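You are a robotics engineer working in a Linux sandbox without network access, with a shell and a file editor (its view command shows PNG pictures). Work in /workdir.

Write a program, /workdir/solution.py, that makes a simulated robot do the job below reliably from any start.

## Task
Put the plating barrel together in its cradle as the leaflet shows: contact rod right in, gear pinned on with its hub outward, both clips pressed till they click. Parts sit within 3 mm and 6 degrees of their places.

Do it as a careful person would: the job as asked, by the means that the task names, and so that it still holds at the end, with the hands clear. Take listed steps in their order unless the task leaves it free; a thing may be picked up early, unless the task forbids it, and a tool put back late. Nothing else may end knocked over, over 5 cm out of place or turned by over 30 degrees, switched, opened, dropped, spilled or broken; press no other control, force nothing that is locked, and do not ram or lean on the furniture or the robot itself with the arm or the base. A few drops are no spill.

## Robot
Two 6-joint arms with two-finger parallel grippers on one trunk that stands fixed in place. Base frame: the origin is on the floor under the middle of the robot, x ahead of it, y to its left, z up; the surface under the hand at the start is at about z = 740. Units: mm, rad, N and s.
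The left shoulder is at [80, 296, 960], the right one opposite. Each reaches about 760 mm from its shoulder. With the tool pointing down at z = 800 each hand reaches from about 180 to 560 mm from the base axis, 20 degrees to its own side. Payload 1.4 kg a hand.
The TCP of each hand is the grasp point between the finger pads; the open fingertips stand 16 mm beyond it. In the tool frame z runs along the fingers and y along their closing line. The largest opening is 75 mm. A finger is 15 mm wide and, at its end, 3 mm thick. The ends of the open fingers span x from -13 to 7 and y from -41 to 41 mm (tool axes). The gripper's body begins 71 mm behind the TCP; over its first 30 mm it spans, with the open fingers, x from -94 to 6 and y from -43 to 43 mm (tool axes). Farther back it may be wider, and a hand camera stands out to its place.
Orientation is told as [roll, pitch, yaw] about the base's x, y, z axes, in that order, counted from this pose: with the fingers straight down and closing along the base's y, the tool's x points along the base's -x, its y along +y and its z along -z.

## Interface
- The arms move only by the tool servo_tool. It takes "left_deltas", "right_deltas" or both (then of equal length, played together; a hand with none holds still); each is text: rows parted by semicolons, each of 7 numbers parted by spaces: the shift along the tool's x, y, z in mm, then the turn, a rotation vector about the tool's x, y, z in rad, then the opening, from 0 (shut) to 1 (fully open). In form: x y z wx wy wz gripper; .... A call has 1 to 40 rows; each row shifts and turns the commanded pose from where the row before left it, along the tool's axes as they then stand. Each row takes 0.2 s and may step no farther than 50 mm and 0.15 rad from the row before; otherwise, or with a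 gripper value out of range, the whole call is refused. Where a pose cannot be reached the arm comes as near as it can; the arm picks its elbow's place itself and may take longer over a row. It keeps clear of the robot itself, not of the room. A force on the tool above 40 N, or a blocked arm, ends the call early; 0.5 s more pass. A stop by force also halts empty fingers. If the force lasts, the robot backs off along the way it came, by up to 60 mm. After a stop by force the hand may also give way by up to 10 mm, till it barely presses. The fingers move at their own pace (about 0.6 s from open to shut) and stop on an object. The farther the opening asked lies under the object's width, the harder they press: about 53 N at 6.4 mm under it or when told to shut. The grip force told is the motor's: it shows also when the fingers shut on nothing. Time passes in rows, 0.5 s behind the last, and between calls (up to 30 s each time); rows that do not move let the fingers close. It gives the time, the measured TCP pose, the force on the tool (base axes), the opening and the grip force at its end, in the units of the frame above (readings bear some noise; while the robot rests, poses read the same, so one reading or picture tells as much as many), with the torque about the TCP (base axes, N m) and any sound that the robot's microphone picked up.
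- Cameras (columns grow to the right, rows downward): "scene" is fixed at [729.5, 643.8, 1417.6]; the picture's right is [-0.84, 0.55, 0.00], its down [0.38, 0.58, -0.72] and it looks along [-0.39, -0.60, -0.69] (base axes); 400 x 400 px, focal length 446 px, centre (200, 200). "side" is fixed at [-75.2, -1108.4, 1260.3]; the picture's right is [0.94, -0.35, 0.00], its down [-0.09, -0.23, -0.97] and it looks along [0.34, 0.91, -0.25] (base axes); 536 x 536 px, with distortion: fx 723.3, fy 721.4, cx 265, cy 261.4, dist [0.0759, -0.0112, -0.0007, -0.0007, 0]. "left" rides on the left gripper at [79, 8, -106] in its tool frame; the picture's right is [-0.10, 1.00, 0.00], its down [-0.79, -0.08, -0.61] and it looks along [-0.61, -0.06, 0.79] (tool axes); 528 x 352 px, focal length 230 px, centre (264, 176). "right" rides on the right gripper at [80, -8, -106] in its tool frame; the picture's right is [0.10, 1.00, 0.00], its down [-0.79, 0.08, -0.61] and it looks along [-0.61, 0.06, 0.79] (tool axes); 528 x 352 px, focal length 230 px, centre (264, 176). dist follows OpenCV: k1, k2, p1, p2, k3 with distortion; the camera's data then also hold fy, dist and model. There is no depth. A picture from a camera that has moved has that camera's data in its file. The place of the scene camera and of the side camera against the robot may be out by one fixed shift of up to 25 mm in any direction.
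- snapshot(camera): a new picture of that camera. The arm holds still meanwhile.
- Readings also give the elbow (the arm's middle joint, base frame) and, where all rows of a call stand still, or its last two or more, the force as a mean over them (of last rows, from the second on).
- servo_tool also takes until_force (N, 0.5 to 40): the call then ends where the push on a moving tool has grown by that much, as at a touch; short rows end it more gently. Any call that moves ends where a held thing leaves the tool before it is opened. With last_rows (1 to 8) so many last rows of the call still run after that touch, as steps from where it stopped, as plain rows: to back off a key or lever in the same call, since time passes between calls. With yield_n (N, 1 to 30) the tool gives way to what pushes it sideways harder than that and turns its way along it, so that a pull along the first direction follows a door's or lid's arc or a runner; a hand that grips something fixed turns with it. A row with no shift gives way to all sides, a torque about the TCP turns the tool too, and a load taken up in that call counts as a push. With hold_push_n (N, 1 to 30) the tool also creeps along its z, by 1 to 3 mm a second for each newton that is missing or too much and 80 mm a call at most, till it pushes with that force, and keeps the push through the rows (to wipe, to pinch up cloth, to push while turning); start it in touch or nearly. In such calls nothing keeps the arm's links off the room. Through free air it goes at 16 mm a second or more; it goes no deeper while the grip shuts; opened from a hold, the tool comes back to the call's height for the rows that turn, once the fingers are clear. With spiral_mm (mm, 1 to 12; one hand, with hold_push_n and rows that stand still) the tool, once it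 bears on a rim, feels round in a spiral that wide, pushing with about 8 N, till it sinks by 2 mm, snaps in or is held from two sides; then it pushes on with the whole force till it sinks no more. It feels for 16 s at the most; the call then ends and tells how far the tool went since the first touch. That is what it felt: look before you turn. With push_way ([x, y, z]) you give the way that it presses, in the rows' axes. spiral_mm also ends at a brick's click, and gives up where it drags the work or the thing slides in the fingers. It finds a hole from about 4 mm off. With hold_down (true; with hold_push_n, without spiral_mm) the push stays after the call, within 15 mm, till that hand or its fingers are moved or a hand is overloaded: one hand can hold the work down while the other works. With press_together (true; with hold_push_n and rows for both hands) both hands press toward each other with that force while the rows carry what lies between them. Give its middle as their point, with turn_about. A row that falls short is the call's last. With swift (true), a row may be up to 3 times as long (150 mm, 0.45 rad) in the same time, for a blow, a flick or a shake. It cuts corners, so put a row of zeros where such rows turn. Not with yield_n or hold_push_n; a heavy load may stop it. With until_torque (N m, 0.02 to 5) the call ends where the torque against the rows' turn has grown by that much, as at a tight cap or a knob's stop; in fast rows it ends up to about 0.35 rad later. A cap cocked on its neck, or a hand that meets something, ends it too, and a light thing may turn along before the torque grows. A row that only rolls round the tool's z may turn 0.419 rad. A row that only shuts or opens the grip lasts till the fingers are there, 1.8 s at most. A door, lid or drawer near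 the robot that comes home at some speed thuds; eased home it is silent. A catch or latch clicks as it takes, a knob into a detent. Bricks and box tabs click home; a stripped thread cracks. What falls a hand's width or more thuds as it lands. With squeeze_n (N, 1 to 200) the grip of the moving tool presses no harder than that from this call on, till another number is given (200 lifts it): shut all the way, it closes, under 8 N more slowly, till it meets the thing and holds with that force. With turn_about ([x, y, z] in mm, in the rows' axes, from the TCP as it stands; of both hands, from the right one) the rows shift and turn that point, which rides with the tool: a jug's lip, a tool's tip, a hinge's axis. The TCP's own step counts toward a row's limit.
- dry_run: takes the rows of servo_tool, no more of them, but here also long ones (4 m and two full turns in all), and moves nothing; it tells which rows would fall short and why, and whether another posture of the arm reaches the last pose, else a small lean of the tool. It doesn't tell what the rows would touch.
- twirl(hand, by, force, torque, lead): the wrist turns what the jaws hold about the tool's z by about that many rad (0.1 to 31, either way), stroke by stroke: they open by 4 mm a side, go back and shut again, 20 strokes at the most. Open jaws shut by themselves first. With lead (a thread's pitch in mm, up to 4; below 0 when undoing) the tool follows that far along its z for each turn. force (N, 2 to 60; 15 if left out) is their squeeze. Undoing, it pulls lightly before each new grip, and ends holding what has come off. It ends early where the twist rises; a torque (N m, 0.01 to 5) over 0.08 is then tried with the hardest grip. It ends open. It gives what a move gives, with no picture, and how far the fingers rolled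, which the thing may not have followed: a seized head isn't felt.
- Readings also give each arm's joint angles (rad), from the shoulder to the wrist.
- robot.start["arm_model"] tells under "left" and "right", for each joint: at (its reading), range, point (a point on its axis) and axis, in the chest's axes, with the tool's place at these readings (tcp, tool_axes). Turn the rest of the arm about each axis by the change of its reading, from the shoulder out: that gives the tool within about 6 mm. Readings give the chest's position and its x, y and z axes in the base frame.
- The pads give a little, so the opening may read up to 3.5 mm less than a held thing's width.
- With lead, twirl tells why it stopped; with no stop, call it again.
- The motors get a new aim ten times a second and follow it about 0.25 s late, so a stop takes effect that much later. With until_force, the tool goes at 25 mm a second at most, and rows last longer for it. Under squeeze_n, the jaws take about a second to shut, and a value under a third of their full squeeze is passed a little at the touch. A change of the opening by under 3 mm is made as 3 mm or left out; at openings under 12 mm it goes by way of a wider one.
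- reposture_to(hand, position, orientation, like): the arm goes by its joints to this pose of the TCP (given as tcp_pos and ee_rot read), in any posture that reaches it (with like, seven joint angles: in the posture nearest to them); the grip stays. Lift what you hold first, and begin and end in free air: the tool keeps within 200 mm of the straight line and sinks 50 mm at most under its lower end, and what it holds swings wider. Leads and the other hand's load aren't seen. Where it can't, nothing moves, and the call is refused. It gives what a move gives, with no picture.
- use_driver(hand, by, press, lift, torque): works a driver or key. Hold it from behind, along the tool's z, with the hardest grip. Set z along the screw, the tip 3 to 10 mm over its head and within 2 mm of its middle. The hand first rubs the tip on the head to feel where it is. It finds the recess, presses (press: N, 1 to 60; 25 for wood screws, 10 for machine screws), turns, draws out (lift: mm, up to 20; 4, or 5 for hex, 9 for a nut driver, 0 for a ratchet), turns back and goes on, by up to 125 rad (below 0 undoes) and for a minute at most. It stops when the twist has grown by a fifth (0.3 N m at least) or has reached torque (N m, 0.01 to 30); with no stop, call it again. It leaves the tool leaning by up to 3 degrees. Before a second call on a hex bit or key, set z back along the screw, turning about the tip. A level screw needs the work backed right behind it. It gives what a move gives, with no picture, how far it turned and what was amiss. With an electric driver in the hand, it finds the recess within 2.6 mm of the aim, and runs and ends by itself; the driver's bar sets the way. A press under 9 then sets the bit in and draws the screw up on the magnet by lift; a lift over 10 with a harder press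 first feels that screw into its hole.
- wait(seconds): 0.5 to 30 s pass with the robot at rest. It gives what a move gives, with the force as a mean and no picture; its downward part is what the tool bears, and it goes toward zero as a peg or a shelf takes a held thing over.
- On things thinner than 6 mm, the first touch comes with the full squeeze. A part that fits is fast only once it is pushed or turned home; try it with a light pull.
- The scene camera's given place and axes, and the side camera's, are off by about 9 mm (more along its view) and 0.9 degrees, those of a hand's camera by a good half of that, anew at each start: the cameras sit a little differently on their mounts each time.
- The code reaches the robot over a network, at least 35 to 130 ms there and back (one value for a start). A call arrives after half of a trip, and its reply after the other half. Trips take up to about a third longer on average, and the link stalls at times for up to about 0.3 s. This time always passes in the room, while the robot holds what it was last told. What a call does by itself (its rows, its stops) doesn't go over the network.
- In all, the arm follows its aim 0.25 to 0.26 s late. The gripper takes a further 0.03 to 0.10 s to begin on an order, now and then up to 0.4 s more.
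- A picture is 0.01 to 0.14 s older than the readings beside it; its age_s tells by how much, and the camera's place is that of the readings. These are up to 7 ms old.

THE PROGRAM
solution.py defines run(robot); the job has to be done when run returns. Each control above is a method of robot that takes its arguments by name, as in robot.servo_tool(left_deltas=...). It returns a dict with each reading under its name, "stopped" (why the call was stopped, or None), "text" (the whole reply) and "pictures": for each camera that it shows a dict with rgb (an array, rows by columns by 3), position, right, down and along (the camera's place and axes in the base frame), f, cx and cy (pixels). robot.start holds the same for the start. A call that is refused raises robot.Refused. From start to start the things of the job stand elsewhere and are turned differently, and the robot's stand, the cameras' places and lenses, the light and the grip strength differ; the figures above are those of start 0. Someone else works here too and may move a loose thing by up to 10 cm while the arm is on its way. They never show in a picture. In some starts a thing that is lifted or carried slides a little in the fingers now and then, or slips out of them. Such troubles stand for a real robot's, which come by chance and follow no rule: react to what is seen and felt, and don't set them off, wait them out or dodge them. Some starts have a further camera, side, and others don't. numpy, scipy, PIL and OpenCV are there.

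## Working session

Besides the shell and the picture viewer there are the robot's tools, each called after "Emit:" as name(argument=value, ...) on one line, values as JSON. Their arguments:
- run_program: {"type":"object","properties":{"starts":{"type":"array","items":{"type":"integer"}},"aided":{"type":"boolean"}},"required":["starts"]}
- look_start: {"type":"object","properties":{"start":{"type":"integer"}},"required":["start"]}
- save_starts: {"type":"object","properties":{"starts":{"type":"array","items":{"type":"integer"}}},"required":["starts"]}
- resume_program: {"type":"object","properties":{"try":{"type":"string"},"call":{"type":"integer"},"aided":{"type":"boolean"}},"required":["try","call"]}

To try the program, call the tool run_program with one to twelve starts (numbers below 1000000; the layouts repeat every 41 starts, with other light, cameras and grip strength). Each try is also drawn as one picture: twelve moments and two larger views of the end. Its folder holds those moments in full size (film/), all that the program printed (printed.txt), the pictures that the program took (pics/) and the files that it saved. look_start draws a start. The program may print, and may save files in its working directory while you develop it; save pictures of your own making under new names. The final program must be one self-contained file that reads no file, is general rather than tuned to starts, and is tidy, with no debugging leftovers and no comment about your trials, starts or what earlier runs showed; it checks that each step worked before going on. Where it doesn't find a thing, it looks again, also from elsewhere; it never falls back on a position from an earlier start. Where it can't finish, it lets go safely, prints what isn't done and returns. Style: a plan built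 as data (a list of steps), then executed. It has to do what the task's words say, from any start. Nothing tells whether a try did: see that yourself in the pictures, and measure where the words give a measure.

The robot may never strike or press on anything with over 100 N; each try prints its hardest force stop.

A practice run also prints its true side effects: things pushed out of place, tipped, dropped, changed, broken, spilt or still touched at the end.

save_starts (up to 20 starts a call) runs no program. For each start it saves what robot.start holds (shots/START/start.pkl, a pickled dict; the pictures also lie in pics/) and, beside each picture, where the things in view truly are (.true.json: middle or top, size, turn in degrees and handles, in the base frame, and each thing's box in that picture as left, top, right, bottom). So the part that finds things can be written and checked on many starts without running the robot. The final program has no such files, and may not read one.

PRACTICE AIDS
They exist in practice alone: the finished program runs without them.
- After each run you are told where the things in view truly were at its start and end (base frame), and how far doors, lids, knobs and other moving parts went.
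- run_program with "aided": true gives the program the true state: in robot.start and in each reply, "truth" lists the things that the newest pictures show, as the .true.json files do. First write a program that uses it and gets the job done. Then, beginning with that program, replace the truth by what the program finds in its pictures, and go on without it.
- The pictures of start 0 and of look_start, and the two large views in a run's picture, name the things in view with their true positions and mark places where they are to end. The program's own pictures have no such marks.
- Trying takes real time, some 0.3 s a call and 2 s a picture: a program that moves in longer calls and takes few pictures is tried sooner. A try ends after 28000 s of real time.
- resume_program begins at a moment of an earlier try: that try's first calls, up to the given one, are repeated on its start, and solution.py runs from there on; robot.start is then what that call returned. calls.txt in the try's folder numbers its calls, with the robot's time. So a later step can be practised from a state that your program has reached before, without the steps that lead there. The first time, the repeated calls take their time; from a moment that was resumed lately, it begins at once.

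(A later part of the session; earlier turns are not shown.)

```bash
cd /workdir; ls; wc -l src/* dev/*; cat src/a_geometry.py
```

```text
__pycache__
d5
d6
dev
pics
runs
shots
solution.py
src
start0
tab.py
v
    144 src/a_geometry.py
    212 src/b_vision.py
    104 src/c_arms.py
     56 src/d_shapes.py
    129 src/e_motion.py
    149 src/f_sight.py
      0 dev/__pycache__
     44 dev/cal.py
    121 dev/cal4.pkl
     19 dev/cal_drum.py
     34 dev/cal_drum0.py
     31 dev/cal_grip.py
     80 dev/cal_grip2.py
     80 dev/cal_grip3.py
     32 dev/drum1.pkl
      4 dev/dump.py
     19 dev/dx_left.pkl
      1 dev/dx_right.pkl
     16 dev/env.py
     48 dev/fake.py
      4 dev/g0.pkl
     27 dev/g1.pkl
     40 dev/kin.py
     69 dev/lab.py
     22 dev/layouts.py
      3 dev/mk.sh
     15 dev/mont.py
      2 dev/mt3.pkl
     20 dev/rec.py
     21 dev/shapes.py
     13 dev/t1.py
     14 dev/t10.py
     16 dev/t2.py
     18 dev/t3.py
      8 dev/t4.py
      9 dev/t5.py
     21 dev/t6.py
     20 dev/t7.py
     34 dev/t8.py
     10 dev/t9.py
    199 dev/vis.py
     77 dev/x1.py
     48 dev/x2.py
   2033 total
import itertools

import cv2
import numpy as np
from scipy.optimize import least_squares
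from scipy.spatial import ConvexHull
from scipy.spatial.transform import Rotation

HANDS = ("left", "right")
DEG = np.pi / 180
EX, EY, EZ = np.eye(3)


# ---------------------------------------------------------------- geometry

def unit(v):
    v = np.asarray(v, float)
    return v / (np.linalg.norm(v, axis=-1, keepdims=True) + 1e-12)


def shift(x, y=None, z=None):
    p = np.asarray(x, float) if y is None else np.stack(np.broadcast_arrays(x, y, z), -1)
    M = np.tile(np.eye(4), p.shape[:-1] + (1, 1))
    M[..., :3, 3] = p
    return M


def spin(axis, angle):
    """The turn about axis 0, 1 or 2; like most helpers here it also takes whole arrays."""
    M = np.tile(np.eye(4), np.shape(angle) + (1, 1))
    i, j = (axis + 1) % 3, (axis + 2) % 3
    M[..., i, i] = M[..., j, j] = np.cos(angle)
    M[..., j, i] = np.sin(angle)
    M[..., i, j] = -M[..., j, i]
    return M


def frame(axes, origin):
    M = shift(origin)
    M[..., :3, :3] = Rotation.from_matrix(axes).as_matrix()
    return M


def twist(x):
    x = np.asarray(x, float)
    M = shift(x[..., :3])
    M[..., :3, :3] = Rotation.from_rotvec(x[..., 3:]).as_matrix()
    return M


def untwist(M):
    return np.concatenate([M[..., :3, 3], Rotation.from_matrix(M[..., :3, :3]).as_rotvec()], -1)


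def inv(M):
    out = np.zeros_like(M)
    out[..., :3, :3] = np.swapaxes(M[..., :3, :3], -1, -2)
    out[..., :3, 3:] = -out[..., :3, :3] @ M[..., :3, 3:]
    out[..., 3, 3] = 1
    return out


def put(M, points):
    return np.asarray(points, float) @ np.swapaxes(M[..., :3, :3], -1, -2) + (
        M[..., None, :3, 3] if M.ndim > 2 else M[:3, 3])


def gap(A, B):
    """Distance and angle between two poses."""
    chord = np.linalg.norm(A[..., :3, :3] - B[..., :3, :3], axis=(-1, -2))
    return np.linalg.norm(A[..., :3, 3] - B[..., :3, 3], axis=-1), 2 * np.arcsin(np.minimum(1, chord / np.sqrt(8)))


def between(A, B, steps):
    return A @ twist(np.outer(np.arange(1, steps + 1) / steps, untwist(inv(A) @ B)))


def combos(*values):
    return [np.ravel(g) for g in np.meshgrid(*values, indexing="ij")]


def circle(centre, axis, radius, n):
    axis = unit(axis)
    u = unit(np.cross(axis, EZ if abs(axis[2]) < 0.9 else EX))
    t = np.arange(n) * 2 * np.pi / n
    return centre + radius * (np.outer(np.cos(t), u) + np.outer(np.sin(t), np.cross(axis, u)))


def corners(x, y, z):
    return np.array(list(itertools.product(x, y, z)), float)


def faces(points):
    planes = ConvexHull(points).equations
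    return planes[np.unique(np.round(planes, 3), axis=0, return_index=True)[1]]


def sure(*deviations):
    return np.diag(1 / np.array(deviations, float) ** 2)


DOWN = spin(1, np.pi)


# ---------------------------------------------------------------- arm kinematics
# A posture: the shoulder's yaw, three pitches (shoulder, elbow, wrist), the wrist's side swing and its roll.

LOW = np.array([-2.55, -1.536, -1.536, -3.107, -1.536, -2.06])
HIGH = np.array([2.55, 2.059, 1.483, -0.035, 1.536, 2.06])
LINKS = shift([(0, 0, 0), (20, 0, 0), (0, 0, 264), (245, 0, 60), (0, 0, -74), (0, 0, 0)])
AXES = (2, 1, 1, 1, 0, 2)
FLANGE = DOWN @ shift(44, 0, 166.3)


def chain(base, posture):
    """The frames of the six joints and of the tool."""
    frames = [base]
    for k in range(6):
        frames.append(frames[-1] @ LINKS[k] @ spin(AXES[k], posture[..., k]))
    return frames[1:] + [frames[-1] @ FLANGE]


def solve(base, tool):
    """The posture for a tool pose, and by how many radians it stays inside the joints' ranges."""
    wrist = inv(base) @ tool @ inv(FLANGE)
    x, y, z = np.moveaxis(wrist[..., :3, 3], -1, 0)
    yaw = np.arctan2(y, x)
    R = spin(2, -yaw) @ wrist
    pitch = np.arctan2(R[..., 0, 2], R[..., 2, 2])
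    swing = -np.arcsin(np.clip(R[..., 1, 2], -1, 1))
    roll = np.arctan2(R[..., 1, 0], R[..., 1, 1])
    out, up = np.hypot(x, y) - 20 + 74 * np.sin(pitch), z + 74 * np.cos(pitch)
    upper, fore = 264, np.hypot(245, 60)
    cosine = (out ** 2 + up ** 2 - upper ** 2 - fore ** 2) / (2 * upper * fore)
    bend = np.arccos(np.clip(cosine, -1, 1))
    shoulder = np.arctan2(out, up) - np.arctan2(fore * np.sin(bend), upper + fore * np.cos(bend))
    elbow = bend - np.arctan2(245, 60)
    posture = np.stack([yaw, shoulder, elbow, pitch - shoulder - elbow, swing, roll], -1)
    room = np.minimum(posture - LOW, HIGH - posture).min(-1)
    return posture, np.minimum(room, bend - 0.25)


def read_pose(reply, hand):
    return frame(Rotation.from_euler("xyz", reply[hand + "_ee_rot"]).as_matrix(), reply[hand + "_tcp_pos"]) @ DOWNwc: dev/__pycache__: Is a directory
```

```bash
cd /workdir; cat src/b_vision.py src/c_arms.py
```

```text
# ---------------------------------------------------------------- shapes, and fitting them to pictures

class Shape:
    """A thing as convex solids, with points along the edges that a camera can see."""

    def __init__(self, step):
        self.step = step
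        self.points, self.tangents, self.weights = np.zeros((0, 3)), np.zeros((0, 3)), np.zeros(0)
        self.hulls, self.solids, self.rounds = [], [], []

    def add(self, points, tangents, weight):
        self.points = np.vstack([self.points, points])
        self.tangents = np.vstack([self.tangents, unit(tangents)])
        self.weights = np.r_[self.weights, np.full(len(points), weight)]

    def path(self, points, weight=1.0, shut=False):
        points = np.array(points, float)
        for a, b in zip(points, np.roll(points, -1, 0) if shut else points[1:]):
            length = np.linalg.norm(b - a)
            n = max(1, round((length - 2) / self.step))
            along = 0.5 + ((np.arange(n) + 0.5) / n - 0.5) * max(0, 1 - 2 / length)
            self.add(a + np.outer(along, b - a), np.tile(b - a, (n, 1)), weight)

    def ring(self, centre, axis, radius, weight=1.0):
        points = circle(np.array(centre, float), axis, radius, max(8, round(6.3 * radius / self.step)))
        self.add(points, np.cross(axis, points - centre), weight)

    def solid(self, points):
        self.hulls.append(np.array(points, float))
        self.solids.append(faces(self.hulls[-1]))

    def prism(self, near, far, weight=1.0):
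        self.solid(np.vstack([near, far]))
        if weight:
            self.path(near, weight, True)
            self.path(far, weight, True)
            for edge in zip(near, far):
                self.path(edge, weight)

    def box(self, x, y, z, weight=1.0):
        base = [(x[0], y[0]), (x[1], y[0]), (x[1], y[1]), (x[0], y[1])]
        self.prism([(*p, z[0]) for p in base], [(*p, z[1]) for p in base], weight)

    def round(self, a, b, radii, rims=(1, 1), weight=1.0):
        a, b = np.array(a, float), np.array(b, float)
        self.solid(np.vstack([circle(a, b - a, radii[0], 16), circle(b, b - a, radii[1], 16)]))
        for centre, radius, rim in zip((a, b), radii, rims):
            if rim:
                self.ring(centre, b - a, radius, rim)
        if weight:
            self.rounds.append((a, b, radii, weight))

    def edges(self, eye):
        """The sharp edges, and the outlines of the round solids as seen from there."""
        points, tangents, weights = [self.points], [self.tangents], [self.weights]
        for a, b, (ra, rb), weight in self.rounds:
            axis = unit(b - a)
            toward = eye - a - axis * ((eye - a) @ axis)
            lean = min(0.99, (ra + rb) / 2 / (np.linalg.norm(toward) + 1e-9))
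            n = max(2, round(np.linalg.norm(b - a) / self.step))
            for sign in (1, -1):
                out = lean * unit(toward) + sign * np.sqrt(1 - lean ** 2) * np.cross(axis, unit(toward))
                side = b + rb * out - a - ra * out
                points.append(a + ra * out + np.outer((np.arange(n) + 0.5) / n, side))
                tangents.append(np.tile(unit(side), (n, 1)))
                weights.append(np.full(n, weight))
        return np.vstack(points), np.vstack(tangents), np.concatenate(weights)

    def hides(self, eye, points, grow=-0.15):
        hidden = np.zeros(len(points), bool)
        for planes in self.solids:
            slope = (points - eye) @ planes[:, :3].T
            at = (grow - planes[:, :3] @ eye - planes[:, 3]) / np.where(np.abs(slope) < 1e-9, 1e-9, slope)
            hidden |= np.where(slope < 0, at, 0).max(1) < np.where(slope >= 0, at, 1).min(1).clip(max=1)
        return hidden


class Lens:
    """What a hand camera would see. A view takes a shape into the camera's frame."""

    def __init__(self, data):
        self.focal = data["f"]
        self.centre = np.array([data["cx"], data["cy"]]) - 0.5
        self.size = np.array(data["rgb"].shape[1::-1])

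    def project(self, points):
        return points[..., :2] / np.maximum(points[..., 2:], 1) * self.focal + self.centre

    def ray(self, pixel):
        return np.r_[(pixel - self.centre) / self.focal, 1]

    def open_to(self, points, covers):
        """Which points lie in the picture, clear of the covers: (shape, view, growth) each."""
        pixels = self.project(points)
        seen = (points[:, 2] > 15) & (pixels > 2).all(1) & (pixels < self.size - 3).all(1)
        for shape, view, grow in covers:
            back = inv(view)
            seen[seen] = ~shape.hides(back[:3, 3], put(back, points[seen]), grow)
        return seen

    def outline(self, shape, view, covers=()):
        """The edge points in sight, with their pixels, their normals in the picture and their weights."""
        points, tangents, weights = shape.edges(inv(view)[:3, 3])
        seen = self.open_to(put(view, points), [(shape, view, -0.15), *covers])
        points, pixels = points[seen], self.project(put(view, points[seen]))
        run = self.project(put(view, points + tangents[seen])) - pixels
        spacing = np.minimum(1, np.linalg.norm(run, axis=1) * shape.step / 3)
        return points, pixels, unit(run[:, ::-1] * [-1, 1]), weights[seen] * spacing

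    def slopes(self, view, points, normals):
        """How far edge points move along their normals as the shape shifts and turns in its own frame."""
        at = put(view, points)
        push = (self.focal / at[:, 2:] * np.c_[normals, -(normals * at[:, :2]).sum(1) / at[:, 2]]) @ view[:3, :3]
        return np.c_[push, np.cross(points, push)]


class Picture(Lens):
    GAMMA = 2.4

    def __init__(self, data):
        super().__init__(data)
        self.rgb = data["rgb"].astype(np.float32)
        self.linear = cv2.GaussianBlur((self.rgb / 255 + 0.05) ** self.GAMMA, (0, 0), 0.6)
        self.maps = {}

    def edge_maps(self, spread):
        """For eight directions: how much of such an edge lies near each pixel."""
        if spread not in self.maps:
            smooth = cv2.GaussianBlur(self.rgb, (0, 0), 0.85)
            gain = 0.25 / np.sqrt(20 + smooth.mean(2, keepdims=True))
            gx, gy = cv2.Sobel(smooth, -1, 1, 0) * gain, cv2.Sobel(smooth, -1, 0, 1) * gain
            xx, xy, yy = (gx * gx).sum(2), (gx * gy).sum(2), (gy * gy).sum(2)
            disc = cv2.getStructuringElement(cv2.MORPH_ELLIPSE, (2 * int(spread) + 1,) * 2)
            maps = []
            for angle in np.arange(8) * np.pi / 8:
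                c, s = float(np.cos(angle)), float(np.sin(angle))
                power = c * c * xx + 2 * c * s * xy + s * s * yy
                edge = (power / (xx + yy + 1e-6)) ** 6 * power / (power + 3)
                maps.append(cv2.GaussianBlur(cv2.dilate(edge, disc), (0, 0), 0.6 * spread))
            self.maps[spread] = np.array(maps)
        return self.maps[spread]

    def agreement(self, pixels, normals, weights, spread):
        """How well each of many placings of an outline lies on the picture's edges."""
        direction = np.round(np.arctan2(normals[:, 1], normals[:, 0]) * 8 / np.pi).astype(int) % 8
        at = np.round(pixels).astype(int)
        inside = ((at >= 0) & (at < self.size)).all(-1)
        found = self.edge_maps(spread)[direction, at[..., 1] * inside, at[..., 0] * inside]
        return np.where(inside, found, 0.1) @ weights / weights.sum()

    def crossings(self, pixels, normals, reach):
        """The steps in colour along each normal: where they lie and how clear they are."""
        along = np.arange(-reach - 1, reach + 1.01, 0.5)
        lines = pixels[:, None] + along[:, None] * normals[:, None]
        beside = (normals[:, ::-1] * [1, -1])[:, None]
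        light = sum(cv2.remap(self.linear, (lines + k * beside).astype(np.float32), None, cv2.INTER_LINEAR,
                              borderMode=cv2.BORDER_REPLICATE) for k in (-1, 0, 1)) / 3
        step = np.linalg.norm(light[:, 2:] - light[:, :-2], axis=2)
        a, b, c = step[:, :-2], step[:, 1:-1], step[:, 2:]
        peak = (b > a) & (b >= c)
        shown = 255 * light ** (1 / self.GAMMA)
        height = peak * 0.6 * np.linalg.norm(shown[:, 4:] - shown[:, :-4], axis=2) / np.sqrt(8 + shown[:, 2:-2].mean(2))
        clear = height ** 2 / (height ** 2 + 1) * np.minimum(1, height / (0.5 * height.max(1, keepdims=True) + 1e-9))
        return along[2:-2] + 0.25 * peak * (a - c) / np.minimum(a - 2 * b + c, -1e-9), clear

    def search(self, shape, view, moves, covers=(), spread=1.5, keep=3):
        """The views that suit best among those made by these moves in the camera's frame."""
        points, _, normals, weights = self.outline(shape, view, covers)
        if len(points) < 6:
            return []
        few = slice(None, None, 1 + len(points) // 160)
        points = put(view, points[few]).astype(np.float32)
        marks = np.concatenate([self.agreement(self.project(put(some, points)), normals[few], weights[few], spread)
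                                for some in np.array_split(moves, 1 + len(moves) // 2000)])
        middles = self.project(put(moves, points.mean(0)[None])[:, 0])
        found = []
        for _ in range(keep):
            best = marks.argmax()
            found.append(moves[best] @ view)
            marks[np.abs(middles - middles[best]).max(1) < 2 * spread] = -1
        return found


class Fit:
    """A shape's pose, fitted to the edges in one or more pictures: (picture, camera's pose, covers) each."""

    def __init__(self, shape, sights, pose, expected, prior, blurs=(2.5, 1.5, 1, 0.7, 0.5)):
        self.pose, self.information, self.quality, self.amount = pose, np.zeros((6, 6)), 0.0, 0.0
        for blur in blurs:
            slopes, places, clear, weights = [], [], [], []
            for picture, camera, covers in sights:
                view = inv(camera) @ self.pose
                points, pixels, normals, weight = picture.outline(shape, view, covers)
                if len(points):
                    found = picture.crossings(pixels, normals, max(2.5, np.ceil(2 * blur)))
                    for pile, more in zip((slopes, places, clear, weights),
                                          (picture.slopes(view, points, normals), *found, weight)):
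                        pile.append(more)
            if sum(map(len, weights)) < 6:
                self.quality = 0.0
                return
            slopes, places, clear, weights = map(np.concatenate, (slopes, places, clear, weights))
            off, move, rows = untwist(inv(expected) @ self.pose), np.zeros(6), np.arange(len(weights))
            for _ in range(3):
                match = clear / (1 + ((places - (slopes @ move)[:, None]) / blur) ** 2) ** 2
                best = match.argmax(1)
                trust = weights * match[rows, best] / (0.25 + blur ** 2 / 2)
                self.information = slopes.T @ (slopes * trust[:, None])
                move = np.linalg.solve(self.information + prior, slopes.T @ (trust * places[rows, best]) - prior @ off)
            self.pose = self.pose @ twist(move)
            self.amount = weights.sum()
            self.quality = weights @ match[rows, best] / self.amount
# ---------------------------------------------------------------- the arms' bodies and their errors

def finger_points():
    """Points on one finger (y counts outward from its pad), each with the room it is given."""
    rows = []
    for z, back, thick, room in ((18, -8, 2.4, 0), (12, -13, 3.3, 0), (5, -19, 4.4, 0.5), (-3, -27, 5.5, 1),
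                                 (-12, -35, 6.7, 1.5), (-22, -43, 11, 2.5), (-32, -53, 15.5, 3.5),
                                 (-44, -66, 21, 5), (-56, -84, 25, 6)):
        xs = np.linspace(6, back, 2 + int((6 - back) / (10 + 2 * room)))
        rows += [(x + 1.4, y, z - 1.8, room) for x in xs for y in (room, thick)]
    return np.array(rows)


FINGER = finger_points()
PALM = np.array([(x, y, -82, 27) for x in (-76, -44, -12) for y in (-28, 0, 28)]
                + [(x, y, z, 7) for x in (-94, 6) for y in (-43, 0, 43) for z in (-68, -100)]
                + [(-44, 0, z, 42) for z in (-115, -140, -170)]
                + [(79, 0, -108, 28), (52, 0, -116, 18), (22, 0, -122, 18)], float)
LIMBS = {1: [(0, 0, z, 55) for z in (110, 160, 210, 264)],
         2: [(x, 0, 60, 48) for x in (0, 50, 100, 150, 200, 245)],
         3: [(0, 0, -30, 48), (50, 0, -74, 44)]}


def gravity_loads(base, posture):
    """About how far the arm's own weight bends each joint, or takes up its play, from -1 to 1."""
    frames = chain(base, posture)
    torques = np.zeros(np.shape(posture))
    for link, middle, weight in ((1, (0, 0, 150), 12), (2, (130, 0, 50), 10), (3, (20, 0, -60), 7), (5, (0, 0, -60), 8)):
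        at = frames[link][..., :3, :3] @ np.array(middle, float) + frames[link][..., :3, 3]
        for k in range(1, link + 1):
            moment = np.cross(at - frames[k][..., :3, 3], [0, 0, -weight])
            torques[..., k] += (moment * frames[k][..., :3, AXES[k]]).sum(-1) / 1000
    return np.tanh(torques / [1, 20, 12, 0.3, 0.2, 1])


class Arm:
    """One arm: what it reads, what it was told, and where that truly puts its tool."""

    DOUBT = np.array([5, 3, 3, 0.005, 0.012, 0.003] + [0.04] * 6 + [1e-5, 0.02, 0.02, 0.005, 0.006, 1e-5])

    def __init__(self, hand, start):
        self.hand = hand
        self.side = 1 if hand == "left" else -1
        axis = np.add(start["chest position"], start["arm_model"][hand]["point"][0])
        self.base = shift(axis[0], axis[1], start["chest position"][2])
        self.errors = np.zeros(18)
        self.mount = nominal_mount(self.side)
        self.friction = np.array([1, 4, 2, 10, 10, 10]) / 1000
        self.bias = np.zeros(6)
        self.opening = 75.0
        self.load = None
        self.read(start)
        self.told = self.home = self.posture

    def read(self, reply):
        self.posture = solve(self.base, read_pose(reply, self.hand))[0]
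        self.width = reply[self.hand + "_gripper_width"]
        self.force = np.array(reply.get(self.hand + "_mean force", reply[self.hand + "_force"]))

    def frames(self, posture, errors=None):
        """The true frames; the errors are those of the stand, of the joints' zeros and of the joints' give."""
        e = self.errors if errors is None else errors
        return chain(self.base @ twist(e[:6]), posture + e[6:12] + e[12:] * gravity_loads(self.base, posture))

    def tool(self):
        return self.frames(self.posture)[-1]

    def reach(self, tool):
        """The readings at which the tool truly has this pose, and their room to the joints' ends."""
        e = self.errors
        true, room = solve(self.base @ twist(e[:6]), tool)
        posture = true - e[6:12]
        posture = posture - e[12:] * gravity_loads(self.base, posture)
        return posture, np.minimum(room, np.minimum(posture - LOW, HIGH - posture).min(-1))

    def jacobian(self, point):
        """How a point that rides with the tool moves (in m) and turns for each joint."""
        frames = self.frames(self.posture)
        axes = np.array([frames[k][:3, AXES[k]] for k in range(6)])
        return np.c_[np.cross(axes, point - np.array(frames[:6])[:, :3, 3]) / 1000, axes]

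    def balls(self, posture, width, load=None):
        """Balls that fill the arm, the hand and its load: middles and radii."""
        frames = self.frames(posture)
        fingers = [FINGER * [1, s, 1, 1] + [0, s * width / 2, 0, 0] for s in (1, -1)]
        groups = [(frames[k], np.array(rows, float)) for k, rows in LIMBS.items()]
        groups.append((frames[-1], np.vstack([PALM, *fingers] + ([] if load is None else [load]))))
        return (np.concatenate([put(M, rows[:, :3]) for M, rows in groups], -2),
                np.concatenate([rows[:, 3] for _, rows in groups]))


def clearance(middles, radii, solids, others=None):
    """The least distance of each set of balls from convex solids and from other balls."""
    least = np.full(middles.shape[:-2], 200.0)
    middles = middles.astype(np.float32)
    for planes in solids:
        distance = middles @ planes[0, :3].astype(np.float32) + planes[0, 3]
        for plane in planes[1:].astype(np.float32):
            np.maximum(distance, middles @ plane[:3] + plane[3], out=distance)
        least = np.minimum(least, (distance - radii).min(-1))
    if others is not None:
        for middle, radius in zip(*others):
            least = np.minimum(least, (np.linalg.norm(middles - middle, axis=-1) - radii).min(-1) - radius)
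    return least
```

```bash
cd /workdir; cat src/d_shapes.py src/e_motion.py
```

```text
# ---------------------------------------------------------------- the shapes of the hand and of the parts

def gripper_shape(side, width):
    """The fingers' edges as the hand's own camera sees them, and the solids that block its sight."""
    shape = Shape(2.5)

    def on(finger, points):
        points = np.array(points, float) * [1, finger, 1] + [0, finger * width / 2, 0]
        return put(twist([1.4, 0, -1.8, 0.0073, -0.0037, 0]), points) * [1, side, 1]

    for finger in (-1, 1):
        shape.path(on(finger, [(5.1, 2.4, 15.8), (6, 6.7, -12), (6.2, 20.1, -44.5)]))
        shape.path(on(finger, [(0, 0.4, 18), (-7.9, 0.6, 18.4), (-19.3, 0.4, 4.9), (-50.2, 2.4, -29.7)]))
        waist = list(corners((6, -34.5), (0.3, 6.7), (-12,)))
        shape.solid(on(finger, waist + list(corners((6, -8), (0, 2.4), (18,)))))
        shape.solid(on(finger, waist + [(6, 25, -53), (-60, 2, -40)] + list(corners((6, -80), (3, 24), (-61,)))))
    shape.solid(on(1, corners((6.4, -45), (-36, 25), (-61.5, -74))))
    shape.solid(corners((0.7, -87), (-45, 45), (-70, -100)))
    for finger, line in ((-1, [(3.7, 26.2, -53.3), (6.1, 24, -60.2)]), (-1, [(3, 24.3, -60.8), (-40, 24.3, -60.7)]),
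                         (1, [(4.5, 23.3, -52), (4.1, 23.5, -67)]), (1, [(-3.3, 24.6, -68.1), (-38.7, 24.6, -68.2)]),
                         (1, [(6.3, -30, -63.1), (6.5, -11, -63.3)]), (1, [(2.4, -36.1, -63.7), (1.8, -35.7, -70.4)])):
        shape.path(on(finger, line))
    shape.path(on(1, [(-1.7, -20.3 - width / 2, -69.1), (-1.5, 0.7 - width / 2, -69.4)]))
    return shape


def nominal_mount(side):
    right, along = np.array([-0.0973 * side, 0.9953, 0]), np.array([-0.609, -0.0595 * side, 0.791])
    return frame(np.c_[right, np.cross(along, right), along], (79.5, 7.7 * side, -106.4))


def drum_shape():
    """Origin on the axis, in the middle of the body; the bush points along y."""
    shape = Shape(4.0)
    section = [(-23.1, -40), (23.1, -40), (46.2, 0), (25, 36.7), (25, 52), (-25, 52), (-25, 36.7), (-46.2, 0)]
    ends = [np.array([(x, y, z) for x, z in section]) for y in (-73, 73)]
    for rows in ([0, 1, 2, 3, 6, 7], [3, 4, 5, 6]):
        shape.solid(np.vstack([end[rows] for end in ends]))
    for end in ends:
        shape.path(end, shut=True)
    for k, edge in enumerate(zip(*ends)):
        shape.path(edge, 0.3 if k in (3, 6) else 1)
    shape.path([(-21, -65, 52), (21, -65, 52), (21, 65, 52), (-21, 65, 52)], shut=True)
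    shape.step = 2.5
    shape.round((0, 73, 0), (0, 95, 0), (11, 11))
    shape.ring((0, 95, 0), EY, 3.5)
    shape.round((0, -73, 0), (0, -85, 0), (11, 11), (0, 0.5), 0.5)
    shape.box((-6, 6), (-119, -85), (-6, 6))
    shape.ring((0, -111.5, 6), EZ, 2.5)
    shape.step = 3.0
    shape.box((-48, 48), (-84, 84), (-68, -42), 0)
    for y in (-1, 1):
        shape.box((-30, 30), (y * 74, y * 84), (-45, -26), 0)
        for x in (-1, 1):
            shape.box((x * 24, x * 46), (y * 40, y * 64), (-45, -16), 0)
    return shape
# ---------------------------------------------------------------- moving

class Trouble(Exception):
    """A step did not come off."""


def ease(n):
    """Fractions of a way, for n rows that start and end softly."""
    t = np.arange(1, n + 1) / n
    return t * t * (3 - 2 * t)


def thread(corners_, fractions):
    """Postures along a way of straight pieces in joint space."""
    corners_ = np.array(corners_)
    ends = np.r_[0, np.cumsum(np.linalg.norm(np.diff(corners_, axis=0) * [3, 3, 2.5, 1.5, 1.3, 1], axis=1) + 1e-9)]
    return np.stack([np.interp(fractions * ends[-1], ends, column) for column in corners_.T], -1)


class Mover:
    """Moves the arms between the obstacles that are known."""

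    STIFFNESS = np.array([80, 80, 80, 10, 10, 10.0])

    def __init__(self, robot):
        self.robot = robot
        self.arms = {hand: Arm(hand, robot.start) for hand in HANDS}
        self.random = np.random.default_rng(0)
        self.solids = {"robot": [faces(corners((-70, 175), (-440, 440), (790, 850))),
                                 faces(corners((-110, 10), (-60, 60), (790, 1700)))]}
        self.heard = ""

    def other(self, arm):
        return self.arms["right" if arm.hand == "left" else "left"]

    def room(self, arm, postures, width, load=None, ignore=()):
        """How far the arm stays from everything, in each of these postures."""
        other = self.other(arm)
        middles, radii = other.balls(other.posture, other.opening)
        big = (radii > 15) | (np.arange(len(radii)) % 9 == 0)
        solids = [planes for name, some in self.solids.items() if name not in ignore for planes in some]
        return clearance(*arm.balls(postures, width, load), solids, (middles[big], np.maximum(radii[big], 20)))

    def send(self, arm, postures, **options):
        """Command these postures, one a row. False if the robot stopped short."""
        for first in range(0, len(postures), 40):
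            some = postures[first:first + 40]
            poses = chain(arm.base, np.vstack([arm.told, some]))[-1]
            rows = np.c_[untwist(inv(poses[:-1]) @ poses[1:]), np.full(len(some), arm.opening / 75)]
            text = ";".join(" ".join(f"{value:.6f}" for value in row) for row in rows)
            reply = self.robot.servo_tool(**{arm.hand + "_deltas": text}, **options)
            for each in self.arms.values():
                each.read(reply)
            self.heard += reply["text"]
            if reply["stopped"] or "out of reach" in reply["text"]:
                arm.told = arm.posture
                return False
            arm.told = some[-1]
        return True

    def follow(self, arm, postures, rest=2, push=0.0, learn=True):
        """Go through these postures, leading each joint by its friction, and by push where a force is wanted."""
        lead, before, leads = arm.told - arm.posture - arm.bias, arm.posture, []
        for posture in postures:
            lead = np.clip(lead + (posture - before) * arm.friction / 0.001, -arm.friction, arm.friction)
            leads.append(lead)
            before = posture
        told = np.vstack([arm.told, np.clip(postures + leads + arm.bias + push, LOW + 0.01, HIGH - 0.01)])
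        poses = chain(arm.base, told)[-1]
        far, turn = gap(poses[:-1], poses[1:])
        pieces = np.ceil(np.maximum(far / 44, turn / 0.135) + 1e-9).astype(int)
        rows = [a + (b - a) * (k + 1) / n for a, b, n in zip(told, told[1:], pieces) for k in range(n)]
        done = self.send(arm, np.array(rows + rows[-1:] * rest))
        if done and learn:
            sliding = np.sign(lead) * (np.abs(lead) >= arm.friction)
            miss = np.clip(postures[-1] - arm.posture, -0.008, 0.008) * np.abs(sliding)
            arm.friction = np.clip(arm.friction + 0.15 * miss * sliding, 0.0005, 0.035)
            arm.bias = arm.bias + 0.3 * miss
        return done

    def glide(self, arm, tool, pace=12.0, **options):
        """Take the tool straight to a pose, by about pace mm a row."""
        start = arm.tool()
        far, turn = gap(start, tool)
        way = start @ twist(np.outer(ease(2 + int(max(far, turn * 250) / pace)), untwist(inv(start) @ tool)))
        postures, room = arm.reach(way)
        if room.min() < 0.012:
            raise Trouble("the way leads out of reach")
        return self.follow(arm, postures, **options)

    def route(self, arm, goal, margin=25.0):
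        """A way to a posture that keeps the margin wherever its two ends allow."""
        def room(postures):
            return self.room(arm, postures, max(arm.opening, arm.width), arm.load)

        ends = np.array([arm.posture, goal])
        tools = arm.frames(ends)[-1]
        at_ends = np.minimum(room(ends), margin) - 2
        lifted = []
        for end, tool in zip(ends, tools):
            postures, reach = arm.reach(shift(0, 0, np.arange(0, 200, 35)) @ tool)
            lifted.append([end] + [p for p, r in zip(postures[1:], reach[1:]) if r > 0.05])
        for attempt in range(250):
            if attempt < 6:
                via = [some[min(attempt, len(some) - 1)] for some in lifted]
            else:
                first, last = (some[self.random.integers(len(some))] for some in lifted)
                high = [p + self.random.normal(size=6) * 0.003 * attempt for p in (first, last)]
                for posture, tuck in zip(high, self.random.uniform(0, 1, 2)):
                    posture[1:4] += tuck * (np.array([-0.2, 0.0, -0.8]) - posture[1:4])
                via = [first, *np.clip(high, LOW + 0.08, HIGH - 0.08), last]
            way = [ends[0], *via, goal]
            postures = thread(way, np.linspace(0, 1, 70))
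            distance, turn = gap(arm.frames(postures)[-1][:, None], tools)
            allowed = np.minimum(margin, (at_ends + 0.12 * np.maximum(distance, 100 * turn)).min(1))
            if (room(postures) >= allowed).all() and (postures[:, 2] > -1.1).all():
                return way
        raise Trouble("no free way for the %s arm" % arm.hand)

    def travel(self, arm, goal, margin=25.0):
        way = self.route(arm, goal, margin)
        poses = chain(arm.base, thread(way, np.linspace(0, 1, 41)))[-1]
        far, turn = gap(poses[:-1], poses[1:])
        if not self.follow(arm, thread(way, ease(3 + int(np.maximum(far / 32, turn / 0.11).sum())))):
            raise Trouble("the %s arm was stopped on its way" % arm.hand)

    def grip(self, arm, opening, **options):
        arm.opening = float(np.clip(opening, 0, 75))
        self.send(arm, np.array([arm.told] * 2), **options)
```

```bash
cd /workdir; cat src/f_sight.py; cat dev/env.py dev/rec.py dev/mk.sh dev/x2.py
```

```text
# ---------------------------------------------------------------- looking

TABLE = 740.0
DRUM = drum_shape()
HERE = np.eye(4)


class Sight:
    """A picture of a hand camera, with the posture in which it was taken."""

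    def __init__(self, arm, data):
        self.arm, self.posture, self.width = arm, arm.posture, arm.width
        self.picture = Picture(data)
        self.gripper = gripper_shape(arm.side, arm.width)
        self.drum = None

    @property
    def camera(self):
        return self.arm.frames(self.posture)[-1] @ self.arm.mount

    def covers(self, *things):
        """The hand and other things (shape, pose) as blocks to this camera's sight."""
        back = inv(self.camera)
        return [(self.gripper, inv(self.arm.mount), 1.5)] + [(shape, back @ pose, 1.0) for shape, pose in things]


class Looker(Mover):
    """Finds the drum, and by it the errors of the arms and of their cameras."""

    def __init__(self, robot):
        super().__init__(robot)
        self.lens = Lens(robot.start["pictures"]["left"])
        self.sights = [Sight(arm, robot.start["pictures"][hand]) for hand, arm in self.arms.items()]
        self.drum = None
        self.solids["table"] = [np.array([[0, 0, 1, -TABLE]])]
        self.solids["unknown"] = [np.array([[0, 0, 1, -TABLE - 130]]), np.array([[-0.8, 0, 0.6, -30]])]

    def snap(self, arm):
        return Sight(arm, self.robot.snapshot(camera=arm.hand)["pictures"][arm.hand])

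    def vantages(self, arm, target, distances, margin, count=1500):
        """Free postures in which the hand's camera has the target clear of the fingers, and the camera's poses."""
        draw = self.random.uniform
        turns = (spin(2, draw(-np.pi, np.pi, count)) @ spin(0, self.random.normal(0, 0.35, count))
                 @ spin(1, draw(-0.9, 0.7, count)) @ DOWN @ arm.mount)
        rays = unit(np.c_[draw(-0.25, 0.25, count), draw(-0.42, -0.2, count), np.ones(count)])
        turns[:, :3, 3] = target
        cameras = turns @ shift(-rays * draw(*distances, (count, 1)))
        postures, reach = arm.reach(cameras @ inv(arm.mount))
        good = reach > 0.12
        good[good] = self.room(arm, postures[good], max(arm.opening, arm.width), arm.load) > margin
        return postures[good], cameras[good]

    def seat_camera(self, arm):
        """Where the camera sits on the hand, from the fingers in its pictures."""
        sights = [s for s in self.sights if s.arm is arm and s.width > 74]
        edges = gripper_shape(arm.side, 75)
        edges.solids = []
        nominal = inv(nominal_mount(arm.side))
        moves = shift(*combos(np.arange(-12, 12.1, 1.5), np.arange(-12, 12.1, 1.5), np.arange(-21, 22, 3)))
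        guesses = [inv(arm.mount)] + sights[-1].picture.search(edges, nominal, moves, keep=2)
        fits = [Fit(edges, [(s.picture, HERE, ()) for s in sights], guess, nominal, sure(8, 8, 8, 0.008, 0.008, 0.008))
                for guess in guesses]
        arm.mount = inv(max(fits, key=lambda fit: fit.quality).pose)

    def hunt(self, sight, shape, pose, reach, covers, prior):
        """Fit a shape that may lie up to reach mm from the pose, across the line of sight."""
        view = inv(sight.camera) @ pose
        middle = view[:3, 3]
        step = np.linalg.norm(middle) / 90
        across = np.arange(-np.ceil(reach / step), np.ceil(reach / step) + 1) * step
        x, y, z, roll = combos(across, across, (-0.35 * reach, 0, 0.35 * reach), np.linspace(-1, 1, 5) * reach / 500)
        moves = shift(middle + np.c_[x, y, 0 * x] + np.outer(z, unit(middle))) @ spin(2, roll) @ shift(-middle)
        guesses = [view] + sight.picture.search(shape, view, moves, covers, 2.5)
        return max((Fit(shape, [(sight.picture, HERE, covers)], guess, view, prior, (4, 2.5, 1.5, 1, 0.7, 0.5))
                    for guess in guesses), key=lambda fit: fit.quality * min(1, fit.amount / 100))

    def spot_drum(self, sight, places, reach):
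        fit = max((self.hunt(sight, DRUM, place, reach, sight.covers(), sure(*[reach] * 3, *[reach / 600] * 3))
                   for place in places), key=lambda fit: fit.quality * min(1, fit.amount / 100))
        if fit.quality > 0.37 and fit.amount > 100:
            sight.drum = fit
        return sight.drum

    def calibrate(self):
        """The drum's place and the arms' errors that best explain all sights of the drum."""
        groups = []
        for arm in self.arms.values():
            seen = [s for s in self.sights if s.arm is arm and s.drum]
            spread = [np.linalg.inv(s.drum.information + sure(*[9] * 3, *[0.05] * 3))
                      + np.diag(np.square([0.4] * 3 + [0.002] * 3)) for s in seen]
            groups.append((arm, np.array([s.posture for s in seen]), np.array([s.drum.pose for s in seen]), spread))

        def unpack(x):
            return shift(x[36], x[37], TABLE + 68) @ spin(2, x[38]), x[:36].reshape(2, 18) * Arm.DOUBT

        def misses(x):
            drum, errors = unpack(x)
            out = [x[:36]]
            for (arm, postures, views, spread), e in zip(groups, errors):
                if len(views):
                    miss = untwist(inv(arm.frames(postures, e)[-1] @ arm.mount @ views) @ drum)
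                    out.append(np.linalg.solve(np.linalg.cholesky(spread), miss[..., None]).ravel())
            return np.concatenate(out)

        guess = np.r_[np.concatenate([arm.errors / Arm.DOUBT for arm in self.arms.values()]), self.drum[:2, 3], 0]
        self.drum, errors = unpack(least_squares(misses, guess, loss="soft_l1", f_scale=2.5, x_scale="jac").x)
        for arm, e in zip(self.arms.values(), errors):
            arm.errors = e
        self.solids["drum"] = [faces(put(self.drum, hull)) for hull in DRUM.hulls]

    def find_drum(self):
        places = [shift(x, y, TABLE + 68) for x in (400, 495, 590) for y in (-50, 50, 150)]
        for attempt in range(6):
            arm = self.arms[HANDS[attempt % 2]]
            postures, cameras = self.vantages(arm, (480, 50, TABLE + 68), (340, 400), 40)
            steep = unit(cameras[:, :3, 3] - (480, 50, TABLE + 68))[:, 2]
            self.travel(arm, postures[np.argmax(steep - 0.15 * np.abs(postures - arm.posture).max(1))], 40)
            self.sights.append(self.snap(arm))
            self.seat_camera(arm)
            sight = self.sights[-1]
            if self.spot_drum(sight, places, 60):
                self.drum = sight.camera @ sight.drum.pose
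                self.calibrate()
                return
            self.travel(arm, arm.home, 40)
        raise Trouble("the drum was not found")

    def learn_arm(self, arm, wanted=7):
        """Look at the drum in very different postures."""
        for attempt in range(wanted + 4):
            seen = [s.posture for s in self.sights if s.arm is arm and s.drum]
            if len(seen) >= wanted:
                break
            margin = 25 if len(seen) > 2 else 45
            postures, _ = self.vantages(arm, self.drum[:3, 3], (210, 330), margin)
            novelty = np.linalg.norm((postures[:, None] - np.array(seen or [arm.posture])) * [3, 2, 2, 1, 1.5, 0.7], axis=2)
            effort = np.abs(postures - arm.posture).max(1)
            self.travel(arm, postures[np.argmax(np.minimum(novelty.min(1), 2.2) * bool(seen) - 0.35 * effort)], margin)
            self.sights.append(self.snap(arm))
            if not seen:
                self.seat_camera(arm)
            if self.spot_drum(self.sights[-1], [self.drum], 20 if len(seen) > 2 else 45):
                self.calibrate()
        else:
            if len(seen) < 4:
                raise Trouble("the %s camera did not show the drum" % arm.hand)
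        self.seat_camera(arm)
        self.calibrate()
import glob,pickle,sys,time,os
for f in sorted(glob.glob('/workdir/src/*.py')): exec(compile(open(f).read(),f,'exec'))
np.set_printoptions(suppress=True,precision=2,linewidth=200)
def draw(pic,items,sc=3,crop=None,gain=1.0):
    im=cv2.resize((255*(pic.rgb[...,::-1]/255)**(1/gain)).astype(np.uint8),None,fx=sc,fy=sc,interpolation=cv2.INTER_CUBIC)
    for U,col in items:
        for u in U: cv2.circle(im,tuple(np.round(((u+.5)*sc-.5)*16).astype(int)),12,col,-1,cv2.LINE_AA,4)
    if crop is not None: im=im[int(max(0,crop[1])*sc):int(crop[3]*sc),int(max(0,crop[0])*sc):int(crop[2]*sc)]
    return im
def tile(ims,cols,path='/workdir/v/m.png',labels=None):
    H=max(i.shape[0] for i in ims);W=max(i.shape[1] for i in ims);rows=(len(ims)+cols-1)//cols
    M=np.zeros((rows*H,cols*W,3),np.uint8)
    for k,i in enumerate(ims):
        M[k//cols*H:k//cols*H+i.shape[0],k%cols*W:k%cols*W+i.shape[1]]=i
        if labels: cv2.putText(M,str(labels[k]),(k%cols*W+3,k//cols*H+14),0,0.5,(0,255,255),1)
    cv2.imwrite(path,M)
# development only: records every call
import pickle as _pk,time as _tm
np.set_printoptions(suppress=True,precision=2,linewidth=200)
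class Rec:
    def __init__(s,robot):
        s._r=robot;s.start=robot.start;s.Refused=robot.Refused;s.log=[];s.notes=[];s.t=0;s.truth={};s._t(robot.start)
    def _t(s,r):
        names={t['name'] for t in r.get('truth') or []}
        for n in names:
            L=[t for t in r['truth'] if t['name']==n]
            if len(L)>=len(s.truth.get(n,[])): s.truth[n]=L
    def __getattr__(s,name):
        def call(**kw):
            r=getattr(s._r,name)(**kw);s.t=r.get('t',s.t);s._t(r)
            k=dict(r)
            if name!='snapshot': k.pop('pictures',None)
            s.log.append((name,kw,k));return r
        return call
    def note(s,**kw): s.notes.append(dict(n=len(s.log),**kw))
    def save(s): _pk.dump(dict(start=s.start,log=s.log,notes=s.notes),open('log.pkl','wb'))
#!/bin/bash
# usage: mk.sh extra.py  -> dev build of solution.py
cd /workdir; cat src/*.py dev/rec.py "$@" > solution.py; python -m py_compile solution.py
def run(robot):
    R=Rec(robot);C=Looker(R);t0=_tm.time()
    try:
        C.find_drum();print('drum',C.drum[:3,3],R.t)
        D=C.drum[:3,3]
        C.solids['unknown']=[np.array([[0,0,1,-830.]]),faces(np.array([(x,y,z) for x,z in((135,740),(328,1005),(420,1005),(420,740)) for y in(-300,300)])+[D[0],D[1],0])]
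        for arm in C.arms.values():
            C.learn_arm(arm);C.travel(arm,arm.home)
            print(arm.hand,R.t,np.array([s.drum.quality if s.drum else 0 for s in C.sights if s.arm is arm]),arm.errors[:3],arm.errors[3:]*57,arm.friction*1000,arm.bias*1000)
            for s in C.sights:
                if s.arm is arm and s.drum: print('    ',untwist(inv(C.drum)@s.camera@s.drum.pose)*[1,1,1,57,57,57])
        print(untwist(C.drum),R.truth['barrel drum'][0]['centre'],_tm.time()-t0)
        C.solids['unknown']=C.solids['unknown'][1:]
        for n,L in R.truth.items():
            if n not in('barrel drum','barrel leaflet'):
                for i,t in enumerate(L):
                    r=max(t['size'][:2])/2;r=(25,25) if n=='baffle plate' else (12,90) if n=='contact rod' else(r,r)
                    C.solids[n+str(i)]=[faces(corners((-r[0],r[0]),(-r[1],r[1]),(700,t['foot_top_z'][1]))+[*t['centre'][:2],0])]
        for h,names in(('left',('baffle plate','contact rod','barrel door','bush')),('right',('drive gear','lock pin','door clip','shaft'))):
            arm=C.arms[h]
            for n in names:
                c=np.array(R.truth[n][0]['centre']) if n in R.truth else C.drum[:3,3]+([0,85,0] if n=='bush' else[0,-105,0])
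                Q,cam=C.vantages(arm,c,(130,200) if n in('barrel door','contact rod') else(105,150),12,6000);d=unit(cam[:,:3,3]-c)
                if not len(Q): continue
                pick=[int(d[:,2].argmin())]
                for _ in range(3): pick.append(int((d@d[pick].T).max(1).argmin()))
                for j in pick:
                    try: C.travel(arm,Q[j],15)
                    except Trouble as e: print(n,e);continue
                    s=C.snap(arm);R.note(name=n,camera=s.camera,mount=arm.mount,hand=h,drum=C.drum,truth=dict(R.truth))
            if h=='right':
                G=shift(C.drum[:3,3]+[0,-110,70])@spin(2,np.pi/2)@spin(1,-.9)@DOWN;C.travel(arm,arm.reach(G)[0])
                for k in range(12):
                    G2=G@twist(C.random.normal(size=6)*[3,3,3,.01,.01,.01]);o=[]
                    for it in range(3):
                        C.glide(arm,G2,rest=0 if k%2 else 1);o.append(untwist(inv(G2)@arm.tool())*[1,1,1,57,57,57])
                    print(k,o[0],np.linalg.norm(np.array(o)[:,:3],axis=1))
                print(arm.friction*1000,arm.bias*1000)
                C.grip(arm,0);G=shift(*R.truth['drive gear'][0]['centre'][:2],758+16+6)@shift(0,0,40)@spin(2,.4)@spin(1,-.3)@DOWN@shift(0,20,0)
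                C.travel(arm,arm.reach(G)[0],10);C.glide(arm,shift(0,0,-44)@G)
                for k in range(9):
                    C.glide(arm,shift(0,0,-46-2*k)@G,learn=False) if k==0 else C.send(arm,np.array([arm.reach(shift(0,0,-2)@arm.frames(arm.told)[-1])[0]]*4))
                    r=R.log[-1][2];print(arm.tool()[:3,3],arm.force,(arm.told-arm.posture)*1000,arm.jacobian(arm.tool()[:3,3])@np.r_[arm.force,r['right_torque']])
                    if arm.force[2]>17:break
                C.glide(arm,G,learn=False);C.grip(arm,75)
            C.travel(arm,arm.home)
        print(R.t,_tm.time()-t0)
    finally: R.save()
```

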